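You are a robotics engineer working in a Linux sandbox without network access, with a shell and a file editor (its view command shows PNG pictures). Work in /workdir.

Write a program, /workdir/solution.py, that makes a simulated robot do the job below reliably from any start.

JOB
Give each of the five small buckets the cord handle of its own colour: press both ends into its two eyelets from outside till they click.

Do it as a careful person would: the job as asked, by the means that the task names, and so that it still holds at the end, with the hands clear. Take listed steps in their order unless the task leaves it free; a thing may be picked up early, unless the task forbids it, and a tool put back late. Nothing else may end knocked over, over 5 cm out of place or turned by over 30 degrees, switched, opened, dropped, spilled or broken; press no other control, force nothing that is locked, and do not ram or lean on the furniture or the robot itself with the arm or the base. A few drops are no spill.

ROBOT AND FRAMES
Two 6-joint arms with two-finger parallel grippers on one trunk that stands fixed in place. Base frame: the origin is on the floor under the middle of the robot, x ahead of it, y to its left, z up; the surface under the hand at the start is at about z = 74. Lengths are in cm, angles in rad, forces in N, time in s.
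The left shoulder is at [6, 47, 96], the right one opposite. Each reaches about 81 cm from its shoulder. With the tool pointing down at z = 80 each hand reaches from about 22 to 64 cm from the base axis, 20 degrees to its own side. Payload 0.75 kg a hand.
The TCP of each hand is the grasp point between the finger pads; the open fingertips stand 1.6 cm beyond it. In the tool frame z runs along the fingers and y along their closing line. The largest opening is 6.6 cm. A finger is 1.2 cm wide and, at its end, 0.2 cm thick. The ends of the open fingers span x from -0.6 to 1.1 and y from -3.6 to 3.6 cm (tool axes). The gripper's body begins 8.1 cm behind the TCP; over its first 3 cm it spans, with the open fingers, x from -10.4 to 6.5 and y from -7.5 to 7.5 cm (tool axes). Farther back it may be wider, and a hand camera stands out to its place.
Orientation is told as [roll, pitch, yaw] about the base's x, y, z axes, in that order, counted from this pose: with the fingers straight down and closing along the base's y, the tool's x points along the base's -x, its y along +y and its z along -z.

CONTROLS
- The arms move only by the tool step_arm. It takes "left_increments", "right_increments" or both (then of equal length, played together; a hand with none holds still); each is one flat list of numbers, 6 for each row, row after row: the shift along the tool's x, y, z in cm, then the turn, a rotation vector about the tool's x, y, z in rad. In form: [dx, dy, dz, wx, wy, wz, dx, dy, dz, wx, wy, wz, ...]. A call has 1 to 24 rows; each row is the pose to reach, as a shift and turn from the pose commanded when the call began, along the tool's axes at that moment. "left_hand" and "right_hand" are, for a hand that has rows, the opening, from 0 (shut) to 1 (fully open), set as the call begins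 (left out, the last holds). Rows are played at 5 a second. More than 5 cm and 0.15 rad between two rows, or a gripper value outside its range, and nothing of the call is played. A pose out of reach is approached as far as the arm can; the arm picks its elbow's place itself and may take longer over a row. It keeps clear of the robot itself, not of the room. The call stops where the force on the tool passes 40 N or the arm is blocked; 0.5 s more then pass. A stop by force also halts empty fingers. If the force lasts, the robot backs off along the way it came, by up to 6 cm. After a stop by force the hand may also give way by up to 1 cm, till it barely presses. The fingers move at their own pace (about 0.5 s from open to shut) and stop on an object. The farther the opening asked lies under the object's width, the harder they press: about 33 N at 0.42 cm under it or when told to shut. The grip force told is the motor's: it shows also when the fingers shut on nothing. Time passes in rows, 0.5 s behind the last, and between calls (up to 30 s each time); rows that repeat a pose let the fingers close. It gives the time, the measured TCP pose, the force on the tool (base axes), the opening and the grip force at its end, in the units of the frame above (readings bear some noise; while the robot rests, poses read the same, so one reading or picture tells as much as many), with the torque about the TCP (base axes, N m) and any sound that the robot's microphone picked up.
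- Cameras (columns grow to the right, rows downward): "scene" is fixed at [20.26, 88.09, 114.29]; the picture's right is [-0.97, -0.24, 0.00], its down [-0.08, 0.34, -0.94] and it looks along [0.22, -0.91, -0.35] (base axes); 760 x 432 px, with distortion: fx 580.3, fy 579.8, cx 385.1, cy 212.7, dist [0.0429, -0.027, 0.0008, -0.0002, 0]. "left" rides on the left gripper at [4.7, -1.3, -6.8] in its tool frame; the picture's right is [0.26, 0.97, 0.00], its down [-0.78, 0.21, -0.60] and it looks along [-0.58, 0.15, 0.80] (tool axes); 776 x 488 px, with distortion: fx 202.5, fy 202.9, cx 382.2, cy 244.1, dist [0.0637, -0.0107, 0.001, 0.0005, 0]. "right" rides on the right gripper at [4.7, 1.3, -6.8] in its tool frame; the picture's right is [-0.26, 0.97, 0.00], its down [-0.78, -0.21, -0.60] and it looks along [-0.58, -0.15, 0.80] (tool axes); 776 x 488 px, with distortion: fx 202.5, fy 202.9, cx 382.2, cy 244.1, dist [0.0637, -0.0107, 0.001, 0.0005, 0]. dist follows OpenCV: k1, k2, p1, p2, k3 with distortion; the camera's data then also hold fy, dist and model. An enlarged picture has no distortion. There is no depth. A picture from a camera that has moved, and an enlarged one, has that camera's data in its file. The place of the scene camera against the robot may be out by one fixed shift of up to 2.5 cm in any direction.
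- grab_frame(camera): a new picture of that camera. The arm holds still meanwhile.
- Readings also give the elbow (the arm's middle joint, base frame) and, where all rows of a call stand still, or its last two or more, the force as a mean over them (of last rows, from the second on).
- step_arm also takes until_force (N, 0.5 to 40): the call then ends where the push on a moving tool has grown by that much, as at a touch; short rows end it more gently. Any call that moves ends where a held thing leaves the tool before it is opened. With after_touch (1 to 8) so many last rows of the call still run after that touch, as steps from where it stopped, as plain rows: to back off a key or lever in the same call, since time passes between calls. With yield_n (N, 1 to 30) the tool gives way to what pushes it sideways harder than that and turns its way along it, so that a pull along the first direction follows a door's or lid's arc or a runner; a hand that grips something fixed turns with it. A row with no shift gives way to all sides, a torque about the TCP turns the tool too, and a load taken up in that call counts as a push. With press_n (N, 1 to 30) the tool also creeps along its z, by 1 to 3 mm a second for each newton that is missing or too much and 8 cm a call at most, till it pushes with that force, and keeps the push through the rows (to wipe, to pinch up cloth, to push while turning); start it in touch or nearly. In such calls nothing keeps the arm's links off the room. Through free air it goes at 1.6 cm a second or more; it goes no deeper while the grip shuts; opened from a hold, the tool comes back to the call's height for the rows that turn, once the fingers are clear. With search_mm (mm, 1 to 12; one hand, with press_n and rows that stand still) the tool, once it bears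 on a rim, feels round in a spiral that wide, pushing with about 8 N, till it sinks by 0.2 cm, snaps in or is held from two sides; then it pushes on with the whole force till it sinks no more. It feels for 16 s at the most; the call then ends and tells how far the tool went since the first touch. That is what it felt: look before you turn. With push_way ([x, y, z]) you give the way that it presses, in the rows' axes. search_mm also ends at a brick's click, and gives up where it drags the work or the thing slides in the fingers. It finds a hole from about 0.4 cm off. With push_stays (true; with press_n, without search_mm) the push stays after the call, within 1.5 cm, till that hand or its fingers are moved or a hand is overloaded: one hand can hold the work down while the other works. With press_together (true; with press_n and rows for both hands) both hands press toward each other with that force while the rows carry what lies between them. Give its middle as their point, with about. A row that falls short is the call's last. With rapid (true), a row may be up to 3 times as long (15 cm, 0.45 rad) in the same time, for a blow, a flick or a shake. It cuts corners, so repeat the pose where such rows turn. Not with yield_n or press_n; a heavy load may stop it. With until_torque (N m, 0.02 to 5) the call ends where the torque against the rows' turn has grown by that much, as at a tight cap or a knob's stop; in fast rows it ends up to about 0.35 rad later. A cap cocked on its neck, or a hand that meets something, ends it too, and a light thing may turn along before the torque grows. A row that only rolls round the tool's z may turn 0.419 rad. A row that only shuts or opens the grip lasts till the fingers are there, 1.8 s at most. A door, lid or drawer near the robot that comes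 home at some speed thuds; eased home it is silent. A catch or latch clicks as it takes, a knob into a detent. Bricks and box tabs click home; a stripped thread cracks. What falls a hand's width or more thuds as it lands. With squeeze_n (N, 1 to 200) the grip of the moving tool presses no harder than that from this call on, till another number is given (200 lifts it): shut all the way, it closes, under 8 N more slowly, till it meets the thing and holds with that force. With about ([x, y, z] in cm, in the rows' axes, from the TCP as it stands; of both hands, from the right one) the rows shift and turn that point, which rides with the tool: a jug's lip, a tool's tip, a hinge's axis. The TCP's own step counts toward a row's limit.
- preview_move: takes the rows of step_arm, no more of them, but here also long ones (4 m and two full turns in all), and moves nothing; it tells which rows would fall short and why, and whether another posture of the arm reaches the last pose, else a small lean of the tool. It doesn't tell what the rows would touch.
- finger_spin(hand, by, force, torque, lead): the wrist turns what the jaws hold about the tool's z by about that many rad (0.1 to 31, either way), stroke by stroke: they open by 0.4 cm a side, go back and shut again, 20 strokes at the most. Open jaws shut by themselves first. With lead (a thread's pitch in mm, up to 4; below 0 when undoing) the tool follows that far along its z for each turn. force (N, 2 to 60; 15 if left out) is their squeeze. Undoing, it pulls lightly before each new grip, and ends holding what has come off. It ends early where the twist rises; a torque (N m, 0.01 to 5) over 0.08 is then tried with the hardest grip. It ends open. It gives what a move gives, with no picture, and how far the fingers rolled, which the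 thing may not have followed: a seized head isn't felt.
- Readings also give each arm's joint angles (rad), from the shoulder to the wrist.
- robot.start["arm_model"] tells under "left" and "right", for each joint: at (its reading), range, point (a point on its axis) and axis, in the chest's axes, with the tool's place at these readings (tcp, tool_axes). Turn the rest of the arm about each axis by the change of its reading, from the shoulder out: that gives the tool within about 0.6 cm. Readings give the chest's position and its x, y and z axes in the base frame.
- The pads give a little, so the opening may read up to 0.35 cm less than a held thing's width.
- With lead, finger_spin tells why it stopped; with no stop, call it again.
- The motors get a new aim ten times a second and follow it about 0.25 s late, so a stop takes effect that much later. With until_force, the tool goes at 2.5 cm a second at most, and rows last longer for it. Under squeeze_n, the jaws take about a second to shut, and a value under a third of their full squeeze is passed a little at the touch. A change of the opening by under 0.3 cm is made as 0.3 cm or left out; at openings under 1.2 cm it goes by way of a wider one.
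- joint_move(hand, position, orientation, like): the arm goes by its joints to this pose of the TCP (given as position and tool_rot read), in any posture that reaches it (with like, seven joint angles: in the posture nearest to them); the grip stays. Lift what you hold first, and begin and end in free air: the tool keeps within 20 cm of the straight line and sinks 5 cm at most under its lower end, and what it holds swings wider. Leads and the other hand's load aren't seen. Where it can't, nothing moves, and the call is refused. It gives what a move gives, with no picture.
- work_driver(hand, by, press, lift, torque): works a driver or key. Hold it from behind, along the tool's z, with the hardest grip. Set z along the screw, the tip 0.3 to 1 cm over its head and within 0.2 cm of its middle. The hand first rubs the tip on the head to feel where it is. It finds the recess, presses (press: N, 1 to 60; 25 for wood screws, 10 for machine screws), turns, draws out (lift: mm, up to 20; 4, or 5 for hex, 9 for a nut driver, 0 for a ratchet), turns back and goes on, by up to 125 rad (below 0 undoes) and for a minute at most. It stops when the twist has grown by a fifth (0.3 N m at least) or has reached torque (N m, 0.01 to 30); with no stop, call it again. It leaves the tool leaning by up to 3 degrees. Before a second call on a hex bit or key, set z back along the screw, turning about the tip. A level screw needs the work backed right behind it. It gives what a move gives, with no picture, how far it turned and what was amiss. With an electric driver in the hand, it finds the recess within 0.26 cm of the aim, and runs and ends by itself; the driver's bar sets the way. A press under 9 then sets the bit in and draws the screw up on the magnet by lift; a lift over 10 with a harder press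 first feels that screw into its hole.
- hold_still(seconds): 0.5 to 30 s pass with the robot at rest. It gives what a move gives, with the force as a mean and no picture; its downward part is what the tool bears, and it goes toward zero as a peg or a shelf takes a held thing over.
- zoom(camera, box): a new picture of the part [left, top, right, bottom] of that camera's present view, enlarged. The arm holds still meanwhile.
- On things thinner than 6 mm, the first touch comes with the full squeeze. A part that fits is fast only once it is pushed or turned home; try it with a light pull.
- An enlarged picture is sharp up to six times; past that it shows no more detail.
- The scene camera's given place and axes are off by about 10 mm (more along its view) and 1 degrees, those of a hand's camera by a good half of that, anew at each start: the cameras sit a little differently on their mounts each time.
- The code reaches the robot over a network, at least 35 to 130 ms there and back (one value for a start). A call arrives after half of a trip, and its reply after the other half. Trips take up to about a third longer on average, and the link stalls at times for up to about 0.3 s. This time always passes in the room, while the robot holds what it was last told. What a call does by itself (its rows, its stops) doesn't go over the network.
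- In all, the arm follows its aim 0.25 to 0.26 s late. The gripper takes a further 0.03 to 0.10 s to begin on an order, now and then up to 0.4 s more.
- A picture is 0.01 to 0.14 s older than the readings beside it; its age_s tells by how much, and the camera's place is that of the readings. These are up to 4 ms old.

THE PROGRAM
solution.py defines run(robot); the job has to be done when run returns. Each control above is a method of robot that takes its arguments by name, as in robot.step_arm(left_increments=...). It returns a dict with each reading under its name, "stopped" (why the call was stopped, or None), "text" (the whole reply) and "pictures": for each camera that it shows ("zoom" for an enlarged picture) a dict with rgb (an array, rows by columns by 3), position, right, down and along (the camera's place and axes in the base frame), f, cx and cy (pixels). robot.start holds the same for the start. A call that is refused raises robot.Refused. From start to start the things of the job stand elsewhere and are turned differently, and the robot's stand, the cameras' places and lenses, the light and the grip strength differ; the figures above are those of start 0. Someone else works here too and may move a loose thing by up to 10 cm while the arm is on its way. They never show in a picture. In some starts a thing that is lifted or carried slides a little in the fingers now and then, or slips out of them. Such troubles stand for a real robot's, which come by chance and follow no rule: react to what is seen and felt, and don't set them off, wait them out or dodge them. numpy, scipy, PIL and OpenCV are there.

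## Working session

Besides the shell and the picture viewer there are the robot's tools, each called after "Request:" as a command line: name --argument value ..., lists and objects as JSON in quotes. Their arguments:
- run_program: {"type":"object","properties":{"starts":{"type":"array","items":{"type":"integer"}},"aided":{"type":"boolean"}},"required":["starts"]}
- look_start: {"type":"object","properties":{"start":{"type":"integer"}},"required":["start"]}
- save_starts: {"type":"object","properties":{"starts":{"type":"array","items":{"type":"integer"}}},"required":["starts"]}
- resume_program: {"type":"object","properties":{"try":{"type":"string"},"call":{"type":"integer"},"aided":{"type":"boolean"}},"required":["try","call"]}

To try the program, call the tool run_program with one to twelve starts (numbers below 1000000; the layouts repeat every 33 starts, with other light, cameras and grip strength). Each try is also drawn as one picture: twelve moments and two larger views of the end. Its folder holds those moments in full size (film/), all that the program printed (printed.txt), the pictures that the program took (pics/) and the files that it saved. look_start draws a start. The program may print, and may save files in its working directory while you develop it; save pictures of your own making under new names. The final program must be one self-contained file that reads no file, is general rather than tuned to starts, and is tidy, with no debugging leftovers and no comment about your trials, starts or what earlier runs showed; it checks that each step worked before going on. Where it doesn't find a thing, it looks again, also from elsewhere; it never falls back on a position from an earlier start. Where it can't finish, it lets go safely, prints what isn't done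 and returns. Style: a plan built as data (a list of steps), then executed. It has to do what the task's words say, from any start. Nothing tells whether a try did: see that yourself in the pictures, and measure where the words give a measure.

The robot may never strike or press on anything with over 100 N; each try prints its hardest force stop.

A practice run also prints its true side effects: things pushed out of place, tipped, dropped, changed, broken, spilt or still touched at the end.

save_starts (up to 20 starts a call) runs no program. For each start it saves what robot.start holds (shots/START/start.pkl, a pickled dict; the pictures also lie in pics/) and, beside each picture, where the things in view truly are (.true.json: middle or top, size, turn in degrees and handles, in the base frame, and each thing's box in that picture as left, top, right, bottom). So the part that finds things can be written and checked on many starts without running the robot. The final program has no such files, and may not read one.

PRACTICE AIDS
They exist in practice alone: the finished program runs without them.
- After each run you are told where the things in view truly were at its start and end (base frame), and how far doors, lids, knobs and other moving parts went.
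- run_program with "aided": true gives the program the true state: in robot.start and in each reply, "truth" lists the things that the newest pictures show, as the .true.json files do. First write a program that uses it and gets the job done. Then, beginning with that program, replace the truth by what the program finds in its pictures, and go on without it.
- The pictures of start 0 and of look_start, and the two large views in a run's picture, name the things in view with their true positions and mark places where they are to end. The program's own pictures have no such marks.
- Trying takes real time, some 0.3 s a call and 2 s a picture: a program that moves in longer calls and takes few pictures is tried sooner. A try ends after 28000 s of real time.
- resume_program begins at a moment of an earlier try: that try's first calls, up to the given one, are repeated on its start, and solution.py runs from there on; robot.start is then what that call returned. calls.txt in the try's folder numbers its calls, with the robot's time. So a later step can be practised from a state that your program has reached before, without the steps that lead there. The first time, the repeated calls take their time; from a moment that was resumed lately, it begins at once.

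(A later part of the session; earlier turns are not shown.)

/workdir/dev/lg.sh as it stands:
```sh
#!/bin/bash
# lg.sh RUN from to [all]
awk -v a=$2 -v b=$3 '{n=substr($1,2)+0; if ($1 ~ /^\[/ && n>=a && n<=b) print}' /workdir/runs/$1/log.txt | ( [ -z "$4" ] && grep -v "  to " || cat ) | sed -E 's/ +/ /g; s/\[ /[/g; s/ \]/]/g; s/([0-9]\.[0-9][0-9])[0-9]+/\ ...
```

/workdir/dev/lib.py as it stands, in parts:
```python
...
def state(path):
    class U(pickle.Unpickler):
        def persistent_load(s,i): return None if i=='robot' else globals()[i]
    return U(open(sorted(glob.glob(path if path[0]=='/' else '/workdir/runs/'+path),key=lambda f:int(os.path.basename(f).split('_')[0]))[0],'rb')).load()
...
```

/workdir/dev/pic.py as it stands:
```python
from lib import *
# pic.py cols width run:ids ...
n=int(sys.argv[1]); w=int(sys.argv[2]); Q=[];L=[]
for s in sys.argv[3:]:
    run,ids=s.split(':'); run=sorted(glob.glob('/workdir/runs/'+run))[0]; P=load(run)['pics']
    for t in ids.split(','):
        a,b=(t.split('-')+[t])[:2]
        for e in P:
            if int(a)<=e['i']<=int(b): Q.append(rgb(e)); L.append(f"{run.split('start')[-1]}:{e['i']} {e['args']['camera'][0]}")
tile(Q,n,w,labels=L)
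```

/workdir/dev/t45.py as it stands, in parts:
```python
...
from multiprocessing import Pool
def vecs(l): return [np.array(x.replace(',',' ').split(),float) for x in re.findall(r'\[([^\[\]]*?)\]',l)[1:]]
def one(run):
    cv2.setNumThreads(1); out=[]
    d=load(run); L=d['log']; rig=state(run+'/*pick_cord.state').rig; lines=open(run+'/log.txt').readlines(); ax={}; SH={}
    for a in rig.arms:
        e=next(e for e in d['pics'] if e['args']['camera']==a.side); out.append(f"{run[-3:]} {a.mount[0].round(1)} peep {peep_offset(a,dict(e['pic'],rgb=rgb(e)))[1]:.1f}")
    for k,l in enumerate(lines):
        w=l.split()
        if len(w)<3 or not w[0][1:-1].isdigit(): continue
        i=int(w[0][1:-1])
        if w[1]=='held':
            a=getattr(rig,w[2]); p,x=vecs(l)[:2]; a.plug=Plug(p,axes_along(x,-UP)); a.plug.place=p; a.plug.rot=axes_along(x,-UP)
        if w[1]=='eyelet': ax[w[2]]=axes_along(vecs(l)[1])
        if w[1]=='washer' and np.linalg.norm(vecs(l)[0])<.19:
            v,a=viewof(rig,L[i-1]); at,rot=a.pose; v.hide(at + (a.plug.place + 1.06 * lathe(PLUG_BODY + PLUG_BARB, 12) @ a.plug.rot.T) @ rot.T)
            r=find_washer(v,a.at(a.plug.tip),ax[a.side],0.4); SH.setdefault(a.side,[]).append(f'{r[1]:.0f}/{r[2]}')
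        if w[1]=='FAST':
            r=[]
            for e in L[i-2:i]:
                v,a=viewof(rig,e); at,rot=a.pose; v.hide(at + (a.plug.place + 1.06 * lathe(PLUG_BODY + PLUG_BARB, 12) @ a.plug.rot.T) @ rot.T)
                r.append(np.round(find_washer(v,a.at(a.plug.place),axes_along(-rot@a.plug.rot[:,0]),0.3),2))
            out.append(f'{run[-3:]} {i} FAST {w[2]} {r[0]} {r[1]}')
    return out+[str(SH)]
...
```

View /workdir/dev/m.jpg

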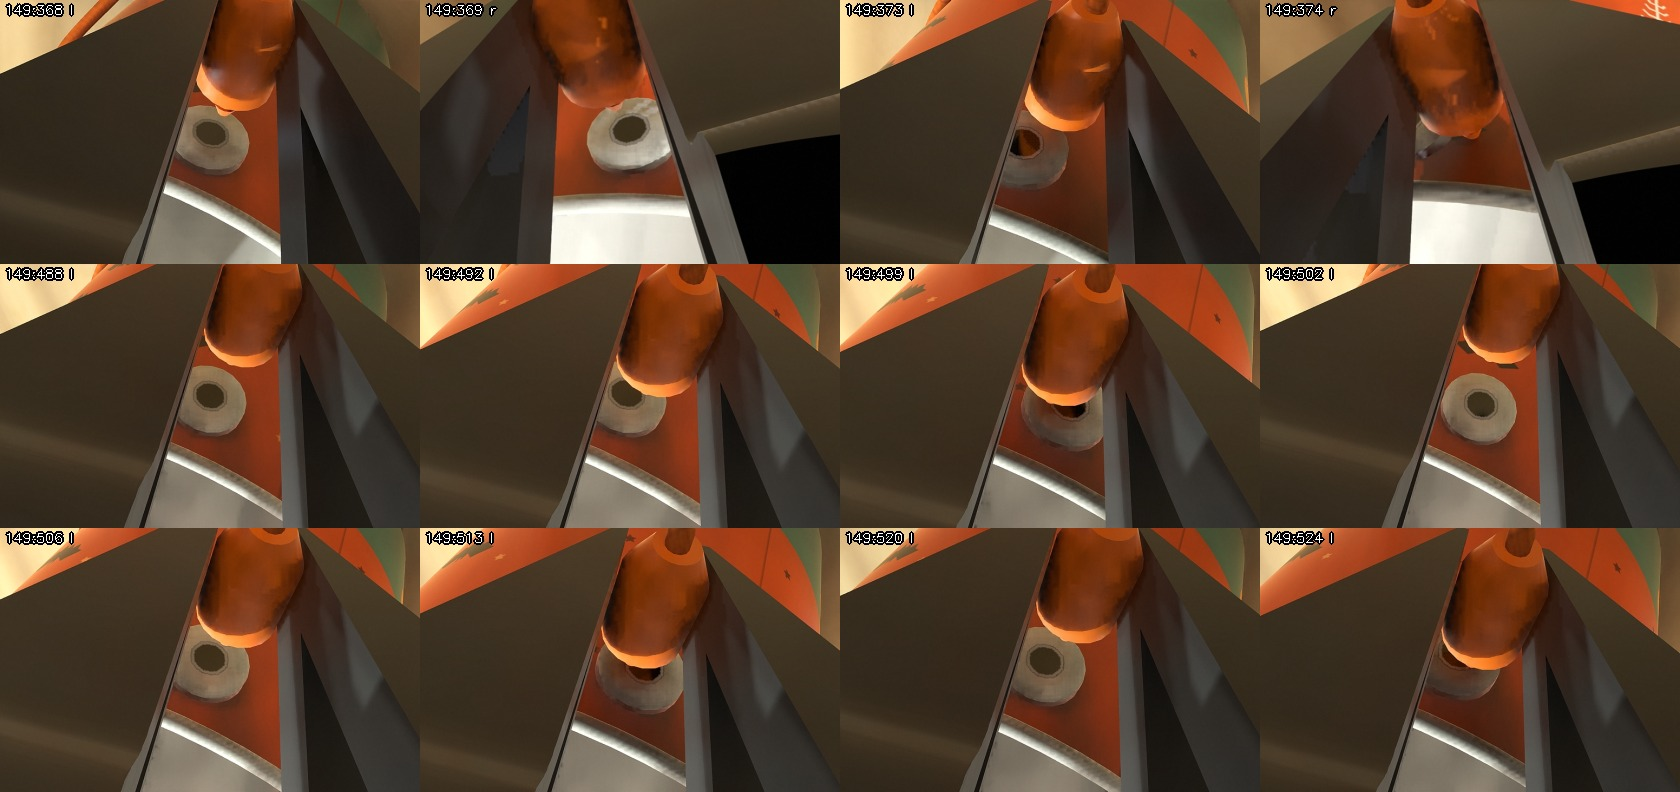

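```bash
cd /workdir/dev; cat > t47.py <<'E'
from lib import *
import re
def vecs(l): return [np.array(x.replace(',',' ').split(),float) for x in re.findall(r'\[([^\[\]]*?)\]',l)[1:]]
R=[]
for run in sorted(glob.glob('/workdir/runs/039*')):
    L=open(run+'/log.txt').readlines(); eye={}; roll=0; first=True; P={}
    for k,l in enumerate(L):
        w=l.split()
        if w[1]=='spot': roll=float(w[-1].strip('()')); first=True
        if w[1]=='held': P[w[2]]=vecs(l)[:2]
        if w[1]=='eyelet' and float(w[w.index('rel')-1])>.5: eye[w[2]]=vecs(l)[:2]
        if w[1]=='ENTER' and w[2]=='1':
            a,b=[(vecs(x)[0],float(x.split()[-2])) for x in L[k-2:k]]
            v=vecs(l)[1:]
            nxt={}
            for x in L[k:]:
                u=x.split()
                if u[1]=='STATE': break
                if u[1]=='eyelet' and float(u[u.index('rel')-1])>.7 and u[2] not in nxt: nxt[u[2]]=vecs(x)[0]-eye[u[2]][0]
            res=next((int(x.split()[-1]) if 'RESULT' in x else -1 for x in L[k:] if 'RESULT' in x or 'BACK' in x))
            R.append(dict(run=run[-3:],i=w[0],roll=roll,first=first,a=a,b=b,v=v,nxt=nxt,res=res,c=(eye['left'][0]+eye['right'][0])/2,d=np.linalg.norm(eye['left'][0]-eye['right'][0]),P=dict(P))); first=False
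for r in R:
    if r['res']<0: print(r['run'],r['i'],r['roll'],int(r['first']),r['c'][:2].round(),'w',r['a'][0].round(1) if r['a'][1]>8 else '?',r['b'][0].round(1) if r['b'][1]>8 else '?','end',r['v'][2].round(1),r['v'][3].round(1),'mv',*[r['nxt'].get(s,np.zeros(0))[:2].round(1) for s in ('left','right')])
for key in (lambda r:r['first'],lambda r:r['roll'],lambda r:int(r['c'][0]//4*4),lambda r:int(abs(r['c'][1])//4*4)):
    print({k:np.bincount([max(r['res'],0) for r in R if key(r)==k],minlength=3).tolist() for k in sorted(set(map(key,R)))})
E
python3 t47.py | sed -E 's/ +/ /g; s/\[ /[/g; s/ \]/]/g'
```

```text
133 [101] -0.25 1 [39. 2.] w [-0. 0.7] [0.3 0.3] end [-0.2 -0.1 0.] [-0. 0.1 -0.2] mv [-1.6 -0.2] [0.5 0.2]
133 [604] -0.25 1 [39. 1.] w [-0.3 0.] [0.8 0.1] end [-0.2 -0.2 -0.1] [-0.2 0.1 -0.1] mv [0.4 -0.] [1.7 0.1]
133 [627] -0.25 0 [40. 1.] w [0.7 -0.] [0.7 0.1] end [-0.3 -0.1 -0.1] [-0.2 0. -0.1] mv [-0.6 -0.3] [1.5 0.4]
133 [654] -0.25 0 [40. 1.] w [-0.2 0.2] [0.9 0.] end [-0.3 -0.1 -0.1] [-0.2 0.2 0.1] mv [-1.2 -0.5] [0.9 0.6]
137 [102] -0.25 1 [33. 9.] w [-0.1 0.1] ? end [-0.3 -0.1 -0.1] [-0.3 0.1 -0.1] mv [-0.1 -0.3] [1.6 -0.1]
137 [125] -0.25 0 [34. 8.] w [-0.7 -0.2] ? end [-0.4 -0.1 0.] [-0.2 0. -0.2] mv [0.8 0.1] [1. 0.]
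138 [110] -0.25 1 [34. 0.] w ? [0.1 -0.] end [-0.2 -0.4 0.1] [-0.2 0.1 -0.1] mv [1.7 0.1] [-0. 0.5]
138 [236] -0.25 1 [35. -2.] w ? ? end [-0.3 -0.2 -0.1] [-0.2 0.1 -0.1] mv [-0.7 -0.1] []
140 [233] -0.25 1 [40. 2.] w [-0.4 0.] ? end [-0.2 -0.1 -0.1] [-0.2 0.1 -0.3] mv [0.6 -0.1] [2.1 -0.1]
143 [249] -0.25 1 [35. 6.] w [-0.2 0.7] [-0.1 0.3] end [-0.3 -0.1 -0.] [-0.1 0. -0.3] mv [2. 0.4] [0. 0.2]
145 [106] 0.25 1 [33. -5.] w ? ? end [-0.4 0. -0.1] [-0.5 0. -0.1] mv [1.4 0.] [1. -0.9]
145 [134] 0.25 0 [36. -5.] w [-0. 0.6] [-0.3 0.1] end [0.1 0.1 -0.4] [-0.3 -0.1 -0.1] mv [0.9 0.3] [-0.4 0.2]
145 [676] -0.25 1 [35. 0.] w [-0.2 0.6] [-1. 0.1] end [-0.4 0.1 0.] [-0.5 -0.1 -0.] mv [0.8 -0.] [2.1 0.]
146 [225] 0.25 1 [34. -4.] w [-0.9 -0.2] ? end [-0.3 -0.1 -0.1] [-0.6 -0. -0.] mv [1.1 -0.1] [1.9 -0.2]
146 [247] 0.25 0 [36. -4.] w ? [-0.4 0.1] end [-0. -0.1 -0.3] [-0.2 0.1 -0.1] mv [1.6 0.1] [-0.2 0.3]
146 [375] 0.25 1 [34. 0.] w ? [1. 0.] end [-0.1 -0.1 -0.1] [-0.2 0.1 -0.2] mv [-0.5 -0.2] [2.4 0.1]
146 [397] 0.25 0 [35. -0.] w ? [0.3 0.5] end [-0.3 -0.2 -0.1] [-0. 0.2 -0.1] mv [1. -1.5] [0.8 -1.5]
146 [416] 0.25 0 [37. -3.] w ? [0.2 0.2] end [-0.2 -0. -0.2] [-0.4 0.2 0.] mv [-0.6 -0.6] [-0.1 -0.7]
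146 [442] 0.25 0 [37. -4.] w ? [-0.9 0.5] end [-0.2 -0.1 -0.1] [-0.3 0.1 -0.] mv [1.6 -0.2] [-0.9 -0.6]
146 [464] 0.25 0 [37. -4.] w [-1.3 0.5] [0. 0.7] end [-0.2 -0.1 -0.2] [-0.2 0.2 -0.] mv [1.4 -0.1] [-0.5 -0.]
146 [594] 0.25 1 [34. -1.] w [-0.1 -0.] [1.1 0.5] end [-0.2 -0.1 -0.] [-0.2 0.1 -0.2] mv [0.1 -0.2] [1.2 -0.3]
146 [614] 0.25 0 [35. -1.] w [-1. 0.2] [-0.3 0.1] end [-0. -0. -0.3] [-0.1 0.3 -0.] mv [0.9 0.8] [2.4 0.6]
146 [760] 0.25 1 [38. 0.] w ? [-0.3 0.] end [-0.1 -0.1 -0.1] [-0.2 0. -0.] mv [1.8 -0.4] [-0.2 0.3]
146 [788] 0.25 0 [39. 0.] w [-0.9 0.1] ? end [-0.1 -0.2 -0.1] [-0.3 0.1 -0.] mv [0.8 -0.3] [-0.7 0.3]
147 [210] -0.25 1 [34. 6.] w [0.6 -0.] [0.8 -0.1] end [-0.3 -0.1 -0.] [-0.3 0. -0.2] mv [-0.7 -0.1] [0.9 -0.]
147 [540] -0.25 1 [33. 4.] w [0.2 0.1] [0.1 0.3] end [-0.2 -0.1 -0.1] [-0.1 0.2 -0.2] mv [2.8 -0.1] [1.1 -0.6]
147 [568] -0.25 0 [36. 4.] w [0.2 0.2] [0.3 -0.] end [-0.3 -0.2 0.] [-0. -0.1 -0.3] mv [-0.3 -0.2] [0.8 -0.4]
147 [719] -0.25 1 [37. -0.] w [-0.4 0.2] [-0.1 0.4] end [-0.1 -0.3 -0.1] [0.1 -0. -0.3] mv [0.7 0.] [-0.1 -0.1]
147 [737] -0.25 0 [38. -0.] w [-0.1 0.] ? end [-0.2 -0.2 -0.1] [-0.3 0.1 -0.] mv [0.2 -0.3] [1.8 -0.3]
147 [761] -0.25 0 [39. -1.] w ? [-0. 0.] end [-0.3 -0.2 -0.] [-0.3 0.1 -0.] mv [1.9 0.4] [0.1 0.2]
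148 [100] 0.25 1 [32. -13.] w [0.2 0.2] [0.2 0.1] end [-0.1 -0.1 -0.2] [0. 0.2 -0.1] mv [-0.2 -0.] [0.5 0.1]
148 [599] 0.25 1 [34. 0.] w [1.2 0.2] [0.4 -0.1] end [-0.2 0.2 -0.2] [-0.3 0.2 -0.] mv [-1.4 0.] [0.6 0.3]
149 [374] -0.25 1 [37. 0.] w [0.3 0.5] ? end [-0.3 -0.1 -0.] [-0.3 0.1 -0.] mv [4.5 0.5] [1.6 1.8]
149 [393] -0.25 0 [38. 2.] w [0.3 0.8] [-0.2 0.6] end [-0.4 -0. -0.] [-0.2 0. -0.1] mv [4.9 -1.5] [0.2 -1.]
149 [424] -0.25 0 [41. 1.] w [-0.1 0.2] [-0.3 0.] end [0.1 -0.1 -0.3] [-0.1 0.2 -0.1] mv [0.2 0.1] [-0.1 0.2]
149 [703] -0.25 1 [35. -0.] w [-1. 0.2] [-0. 0.1] end [-0.3 -0.2 0.] [-0.2 0.1 -0.] mv [1.4 0.1] [0.1 0.1]
150 [222] 0.25 1 [38. -10.] w [0.9 0.2] [0.3 0.1] end [-0. 0.2 -0.5] [-0.3 -0.1 -0.1] mv [-1.3 0.5] [0.2 0.4]
150 [251] 0.25 0 [37. -10.] w [0.3 -0.] [0.4 0.] end [-0.1 -0.5 0.] [0.1 0.4 -0.1] mv [0.2 -0.] [0.7 -0.1]
150 [269] 0.25 0 [38. -10.] w ? ? end [-0.1 -0. -0.2] [-0.3 0.1 -0.] mv [1.5 0.2] [-0.8 0.]
150 [416] 0.25 1 [38. -0.] w [0.8 0.] [0.7 -0.1] end [-0.2 0. -0.2] [-0.3 0.1 -0.] mv [-1.1 0.3] [0.8 0.]
150 [673] 0.25 1 [38. -0.] w [-0.8 0.2] [0. 0.1] end [-0.2 0.1 -0.2] [-0.2 0.1 -0.] mv [1. 0.3] [0.4 0.2]
{False: [18, 7, 16], True: [23, 12, 22]}
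{-0.25: [21, 14, 23], 0.25: [20, 5, 15]}
{28: [1, 0, 3], 32: [19, 8, 15], 36: [19, 9, 18], 40: [2, 2, 2]}
{0: [29, 13, 29], 4: [6, 4, 5], 8: [5, 2, 3], 12: [1, 0, 1]}
```

```bash
cd /workdir/dev; ./lg.sh 039_start150 34 52 1 | cut -c1-150; ./lg.sh 039_start150 145 160 1 | cut -c1-150;  ./lg.sh 039_start137 540 585 | cut -c1-150; ls ../runs/039_start148/film; OMP_NUM_THREADS=1 python3 pic.py 3 560 039_start150:39,46,158 039_start137:555-559 039_start148:118-135
```

```text
[34] peep left [4.39 -1.15 -7.11] 1.0 [0. 0. 0.]
[34] peep right [3.98 1.48 -6.47] 1.0 [0. 0. 0.]
[34] STATE purple_make_room cpu 26 t 43.9
[34] STATE purple_pick_cord cpu 26 t 43.9
[34] pick plan 2.8, 'left', [39.84, 17.13, 74.63], 0.2, 0
[35] to right [30. -42. 102.] err [0.01 0.19 0.02] F [3. 1.1 1.3] w 6.59
[36] to left [39.5 15.9 93.] err [0.28 -0.29 0.07] F [-3.9 4.5 -0.1] w 2.79
[38] to left [39.4 15.5 80.6] err [0.09 -0.08 -0.02] F [1. -1.2 0.6] w 2.79
[39] plug 0.76 0 [39.43 17.95 74.47] [0.20 0.97 0.02] in hand [-1.14 0.72 6.47] [-0.98 0.05 0.17]
[40] to left [39.1 16.2 77.2] err [-0.08 0.03 -0.18] F [-0.3 -1.5 1.2] w 2.79
[41] plug 0.76 0 [39.38 17.99 74.54] [0.19 0.98 0.01] in hand [-1.16 -0.02 2.80] [-0.97 0.01 0.21]
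[42] to left [39.1 16.7 75.5] err [-0.02 -0.01 0.05] F [-0.9 -0.7 10.9] w 2.23
[43] plug 0.77 0 [39.42 17.90 74.56] [0.19 0.98 0.00] in hand [-1.02 -0.06 1.24] [-0.97 -0.00 0.21]
[45] shut 1.13 33.4
[46] held left [-1.05 -0.00 1.23] [-0.97 -0.00 0.22] 0.61 fault 0.17
[47] to left [39.1 16.7 93.] err [0.13 -0.07 0.01] F [0.5 0.3 -2.1] w 1.13
[48] HEARD thud
[48] to left [38.7 17.2 121.1] err [0.05 -0.17 0.13] F [-0.1 -0.3 -2.] w 1.13
[49] to left [35. 38. 125.] err [-0.07 -0.06 -0.12] F [2.4 -0.7 3.5] w 1.13
[49] STATE purple_bring_bucket cpu 29 t 92.2
[50] to right [34. -6. 103.] err [-0.02 -0.14 -0.22] F [-4.3 -6.8 -2.7] w 6.59
[52] to right [40.6 -27.7 95.6] err [0.09 -0.14 -0.12] F [4.5 2.9 -0.1] w 6.59
[145] to right [33.2 -33.6 77.4] err [0.02 0.18 0.24] F [-0.1 1.1 2.4] w 2.79
[146] plug 0.76 0 [32.91 -35.45 74.44] [-0.08 -0.99 0.02] in hand [-1.37 -0.10 3.55] [-0.98 0.01 0.18]
[147] to right [33. -34.1 75.4] err [-0.01 0.2 0.24] F [0.8 1.5 8.5] w 2.21
[148] plug 0.69 0 [32.96 -35.43 74.52] [-0.10 -0.99 0.01] in hand [-1.24 0.06 1.42] [-0.97 -0.02 0.20]
[150] shut 1.13 32.8
[151] held right [-1.20 -0.02 1.34] [-0.97 0.00 0.20] 0.49 fault 0.34
[152] to right [32.9 -33.9 93.] err [-0.09 0.02 -0.07] F [-1. 1.1 -2.8] w 1.13
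[153] to right [31.9 -34.4 121.1] err [-0.32 -0.11 -0.15] F [0.5 -0.5 -2.4] w 1.13
[154] to right [35. -38. 125.] err [-0.26 0. 0.03] F [-1.3 -0.5 -4.] w 1.13
[154] STATE black_bring_bucket cpu 45 t 250.7
[155] to left [34. 6. 103.] err [0.09 0.01 -0.03] F [-3.1 4.3 -2.1] w 6.59
[157] to left [56.6 28.2 95.6] err [-0.08 0.21 2.02] F [-0.4 -0.1 1.5] w 6.59
[158] TROUBLE black bring_bucket the black bucket is not where it was
[158] STATE black_recover cpu 46 t 256.8
[160] to left [30. 42. 102.] err [0.1 -0.3 -0.34] F [3.3 -0.7 0.8] w 6.59
[540] RESULT purple 2
[541] BACK 1.0 -1.67 0.14
[541] STATE purple_release_ends cpu 95 t 769.3
[544] STATE purple_put_back cpu 95 t 774.4
[554] back plan [0. 0. 0.] 2.17, 'right', 2.45, 1, 0.25, [[32.5 , -13. , 84.55], 0.0, [52.70, -34.31, 84.55], 1.50]
[556] sight purple [36.83 0.20 84.51] [0.01 0.00 1.] 1.0 eye 0.29 -1.66
[559] rim [-0.1 0.14 0.26] 0.21 0.75
[559] TROUBLE purple put_back the purple bucket is not where it was
[559] STATE purple_recover cpu 97 t 800.2
[579] STATE purple_make_room cpu 101 t 820.4
[579] STATE purple_pick_cord cpu 101 t 820.4
[579] STATE purple_bring_bucket cpu 101 t 820.4
[579] STATE purple_take_both_ends cpu 101 t 820.4
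[579] STATE purple_press_ends_in cpu 101 t 820.4
[579] STATE purple_release_ends cpu 101 t 820.4
[579] STATE purple_put_back cpu 101 t 820.4
00_0s.png
01_33s.png
02_78s.png
03_122s.png
04_175s.png
05_248s.png
06_310s.png
07_429s.png
08_595s.png
09_772s.png
10_859s.png
11_979s.png
```

View /workdir/dev/m.jpg

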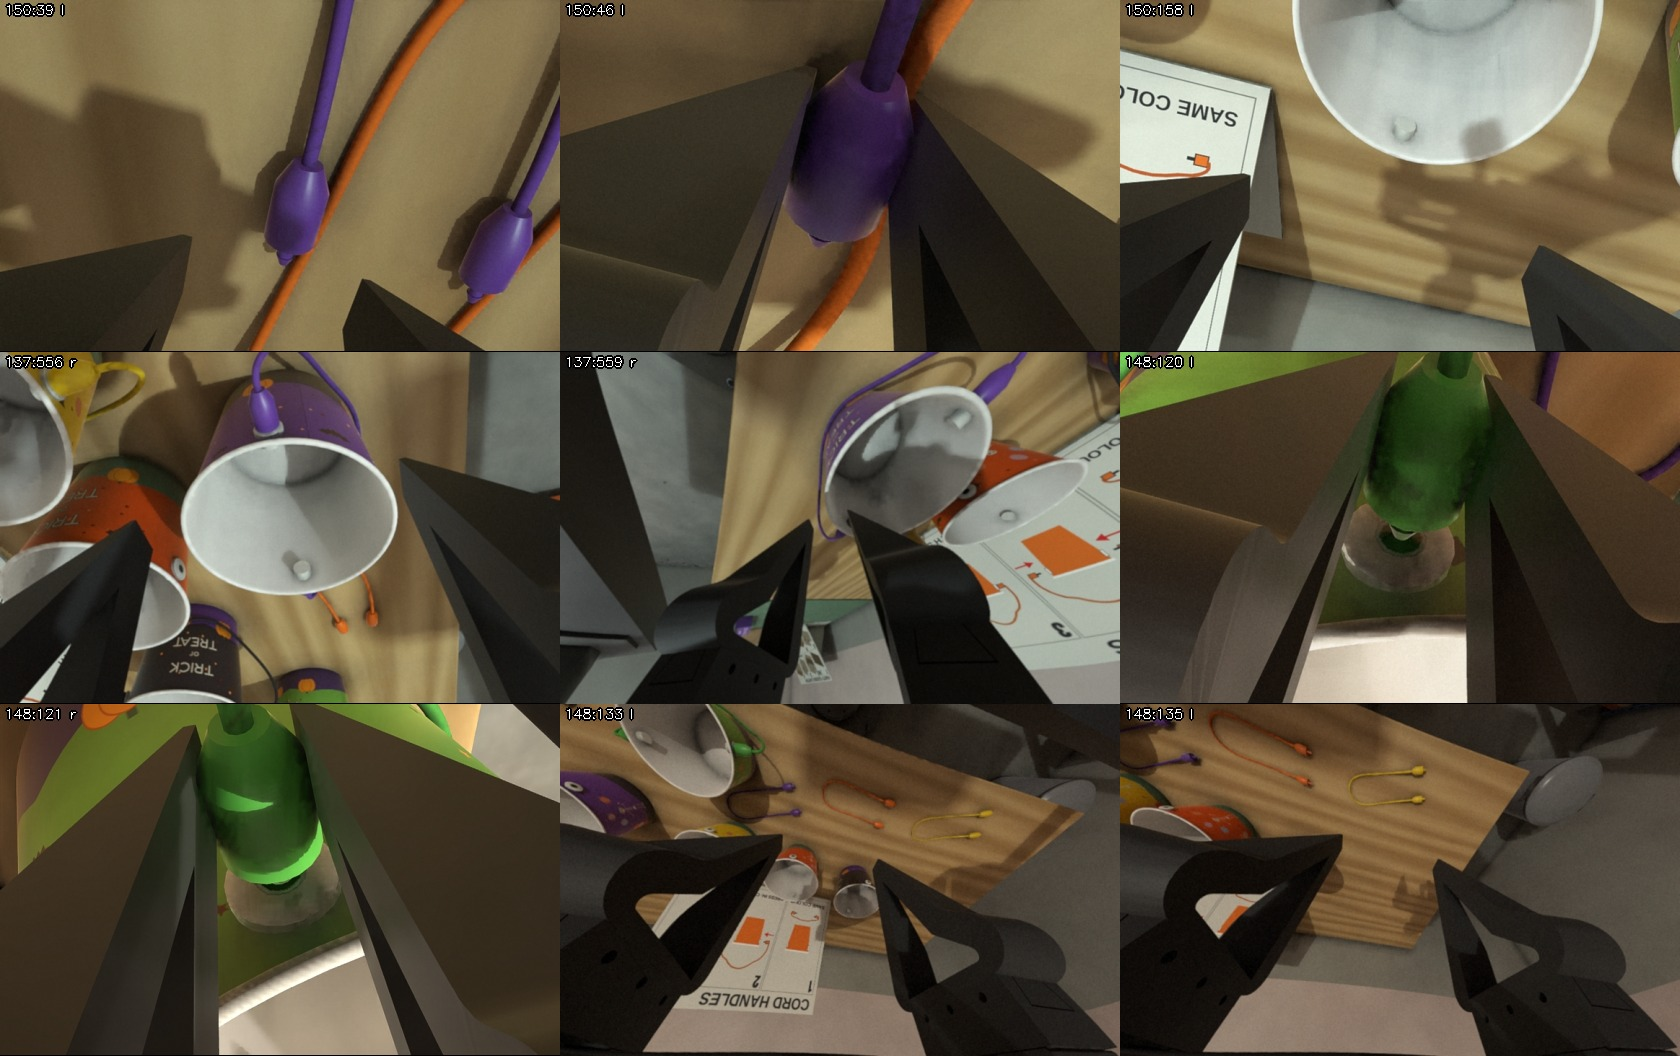

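```bash
cd /workdir/dev; cat sc.py; ls ../runs/039_start150/*.state | xargs -n1 basename | sort -n | head -14 | tr '\n' ' '; cat > t48.py <<'E'
from lib import *
for f in sorted(glob.glob('/workdir/runs/039_start150/*.state'),key=lambda f:int(os.path.basename(f).split('_')[0]))[:16]:
    S=state(f); print(os.path.basename(f),[(b.colour[0],b.place[:2].round(1).tolist(),round(b.angle,2)) for b in S.buckets if b.colour in('black','green')])
E
python3 t48.py; ./lg.sh 039_start150 175 190;  OMP_NUM_THREADS=1 python3 pic.py 3 560 039_start150:3-5,156,162,164 039_start150:183
```

```text
from lib import *
# sc.py RUN/STATEGLOB ...
tile([drawscene(state(a+'*.state')) for a in sys.argv[1:]],3,570,228,labels=sys.argv[1:],name='/workdir/dev/s.jpg')
34_purple_make_room.state 34_purple_pick_cord.state 49_purple_bring_bucket.state 67_purple_take_both_ends.state 84_purple_press_ends_in.state 111_purple_release_ends.state 114_purple_put_back.state 140_black_make_room.state 140_black_pick_cord.state 154_black_bring_bucket.state 158_black_recover.state 168_black_bring_bucket.state 168_black_make_room.state 168_black_pick_cord.state 34_purple_make_room.state [('g', [57.0, 46.2], 0.0), ('b', [59.5, 29.4], 0.0)]
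34_purple_pick_cord.state [('g', [57.0, 46.2], 0.0), ('b', [59.5, 29.4], 0.0)]
49_purple_bring_bucket.state [('g', [57.0, 46.2], 0.0), ('b', [59.5, 29.4], 0.0)]
67_purple_take_both_ends.state [('g', [57.0, 46.2], 0.0), ('b', [59.5, 29.4], 0.0)]
84_purple_press_ends_in.state [('g', [57.0, 46.2], 0.0), ('b', [59.5, 29.4], 0.0)]
111_purple_release_ends.state [('g', [57.0, 46.2], 0.0), ('b', [59.5, 29.4], 0.0)]
114_purple_put_back.state [('g', [57.0, 46.2], 0.0), ('b', [59.5, 29.4], 0.0)]
140_black_pick_cord.state [('g', [57.1, 46.4], 0.0), ('b', [66.6, 29.3], 0.0)]
140_black_make_room.state [('g', [57.1, 46.4], 0.0), ('b', [66.6, 29.3], 0.0)]
154_black_bring_bucket.state [('g', [57.1, 46.4], 0.0), ('b', [66.6, 29.3], 0.0)]
158_black_recover.state [('g', [57.1, 46.2], 0.0), ('b', [66.6, 29.3], 0.0)]
168_black_bring_bucket.state [('g', [57.2, 46.2], 0.0), ('b', [59.4, 29.3], 0.0)]
168_black_pick_cord.state [('g', [57.2, 46.2], 0.0), ('b', [59.4, 29.3], 0.0)]
168_black_make_room.state [('g', [57.2, 46.2], 0.0), ('b', [59.4, 29.3], 0.0)]
186_black_take_both_ends.state [('g', [57.1, 46.2], 0.0), ('b', [37.8, -10.3], 1.5)]
203_black_press_ends_in.state [('g', [57.1, 46.2], 0.0), ('b', [37.8, -10.3], 1.5)]
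[175] rim [-0.11 -0.09 -0.06] 0.75 0.77
[177] shut 0.19
[186] sight black [37.82 -10.28 84.42] [0.00 -0.00 1.] 1.0 eye 0.98 1.5
[186] ready? [37.82 -10.28 84.55] 1.50 0.22 6.09
[186] STATE black_take_both_ends cpu 50 t 296.6
```

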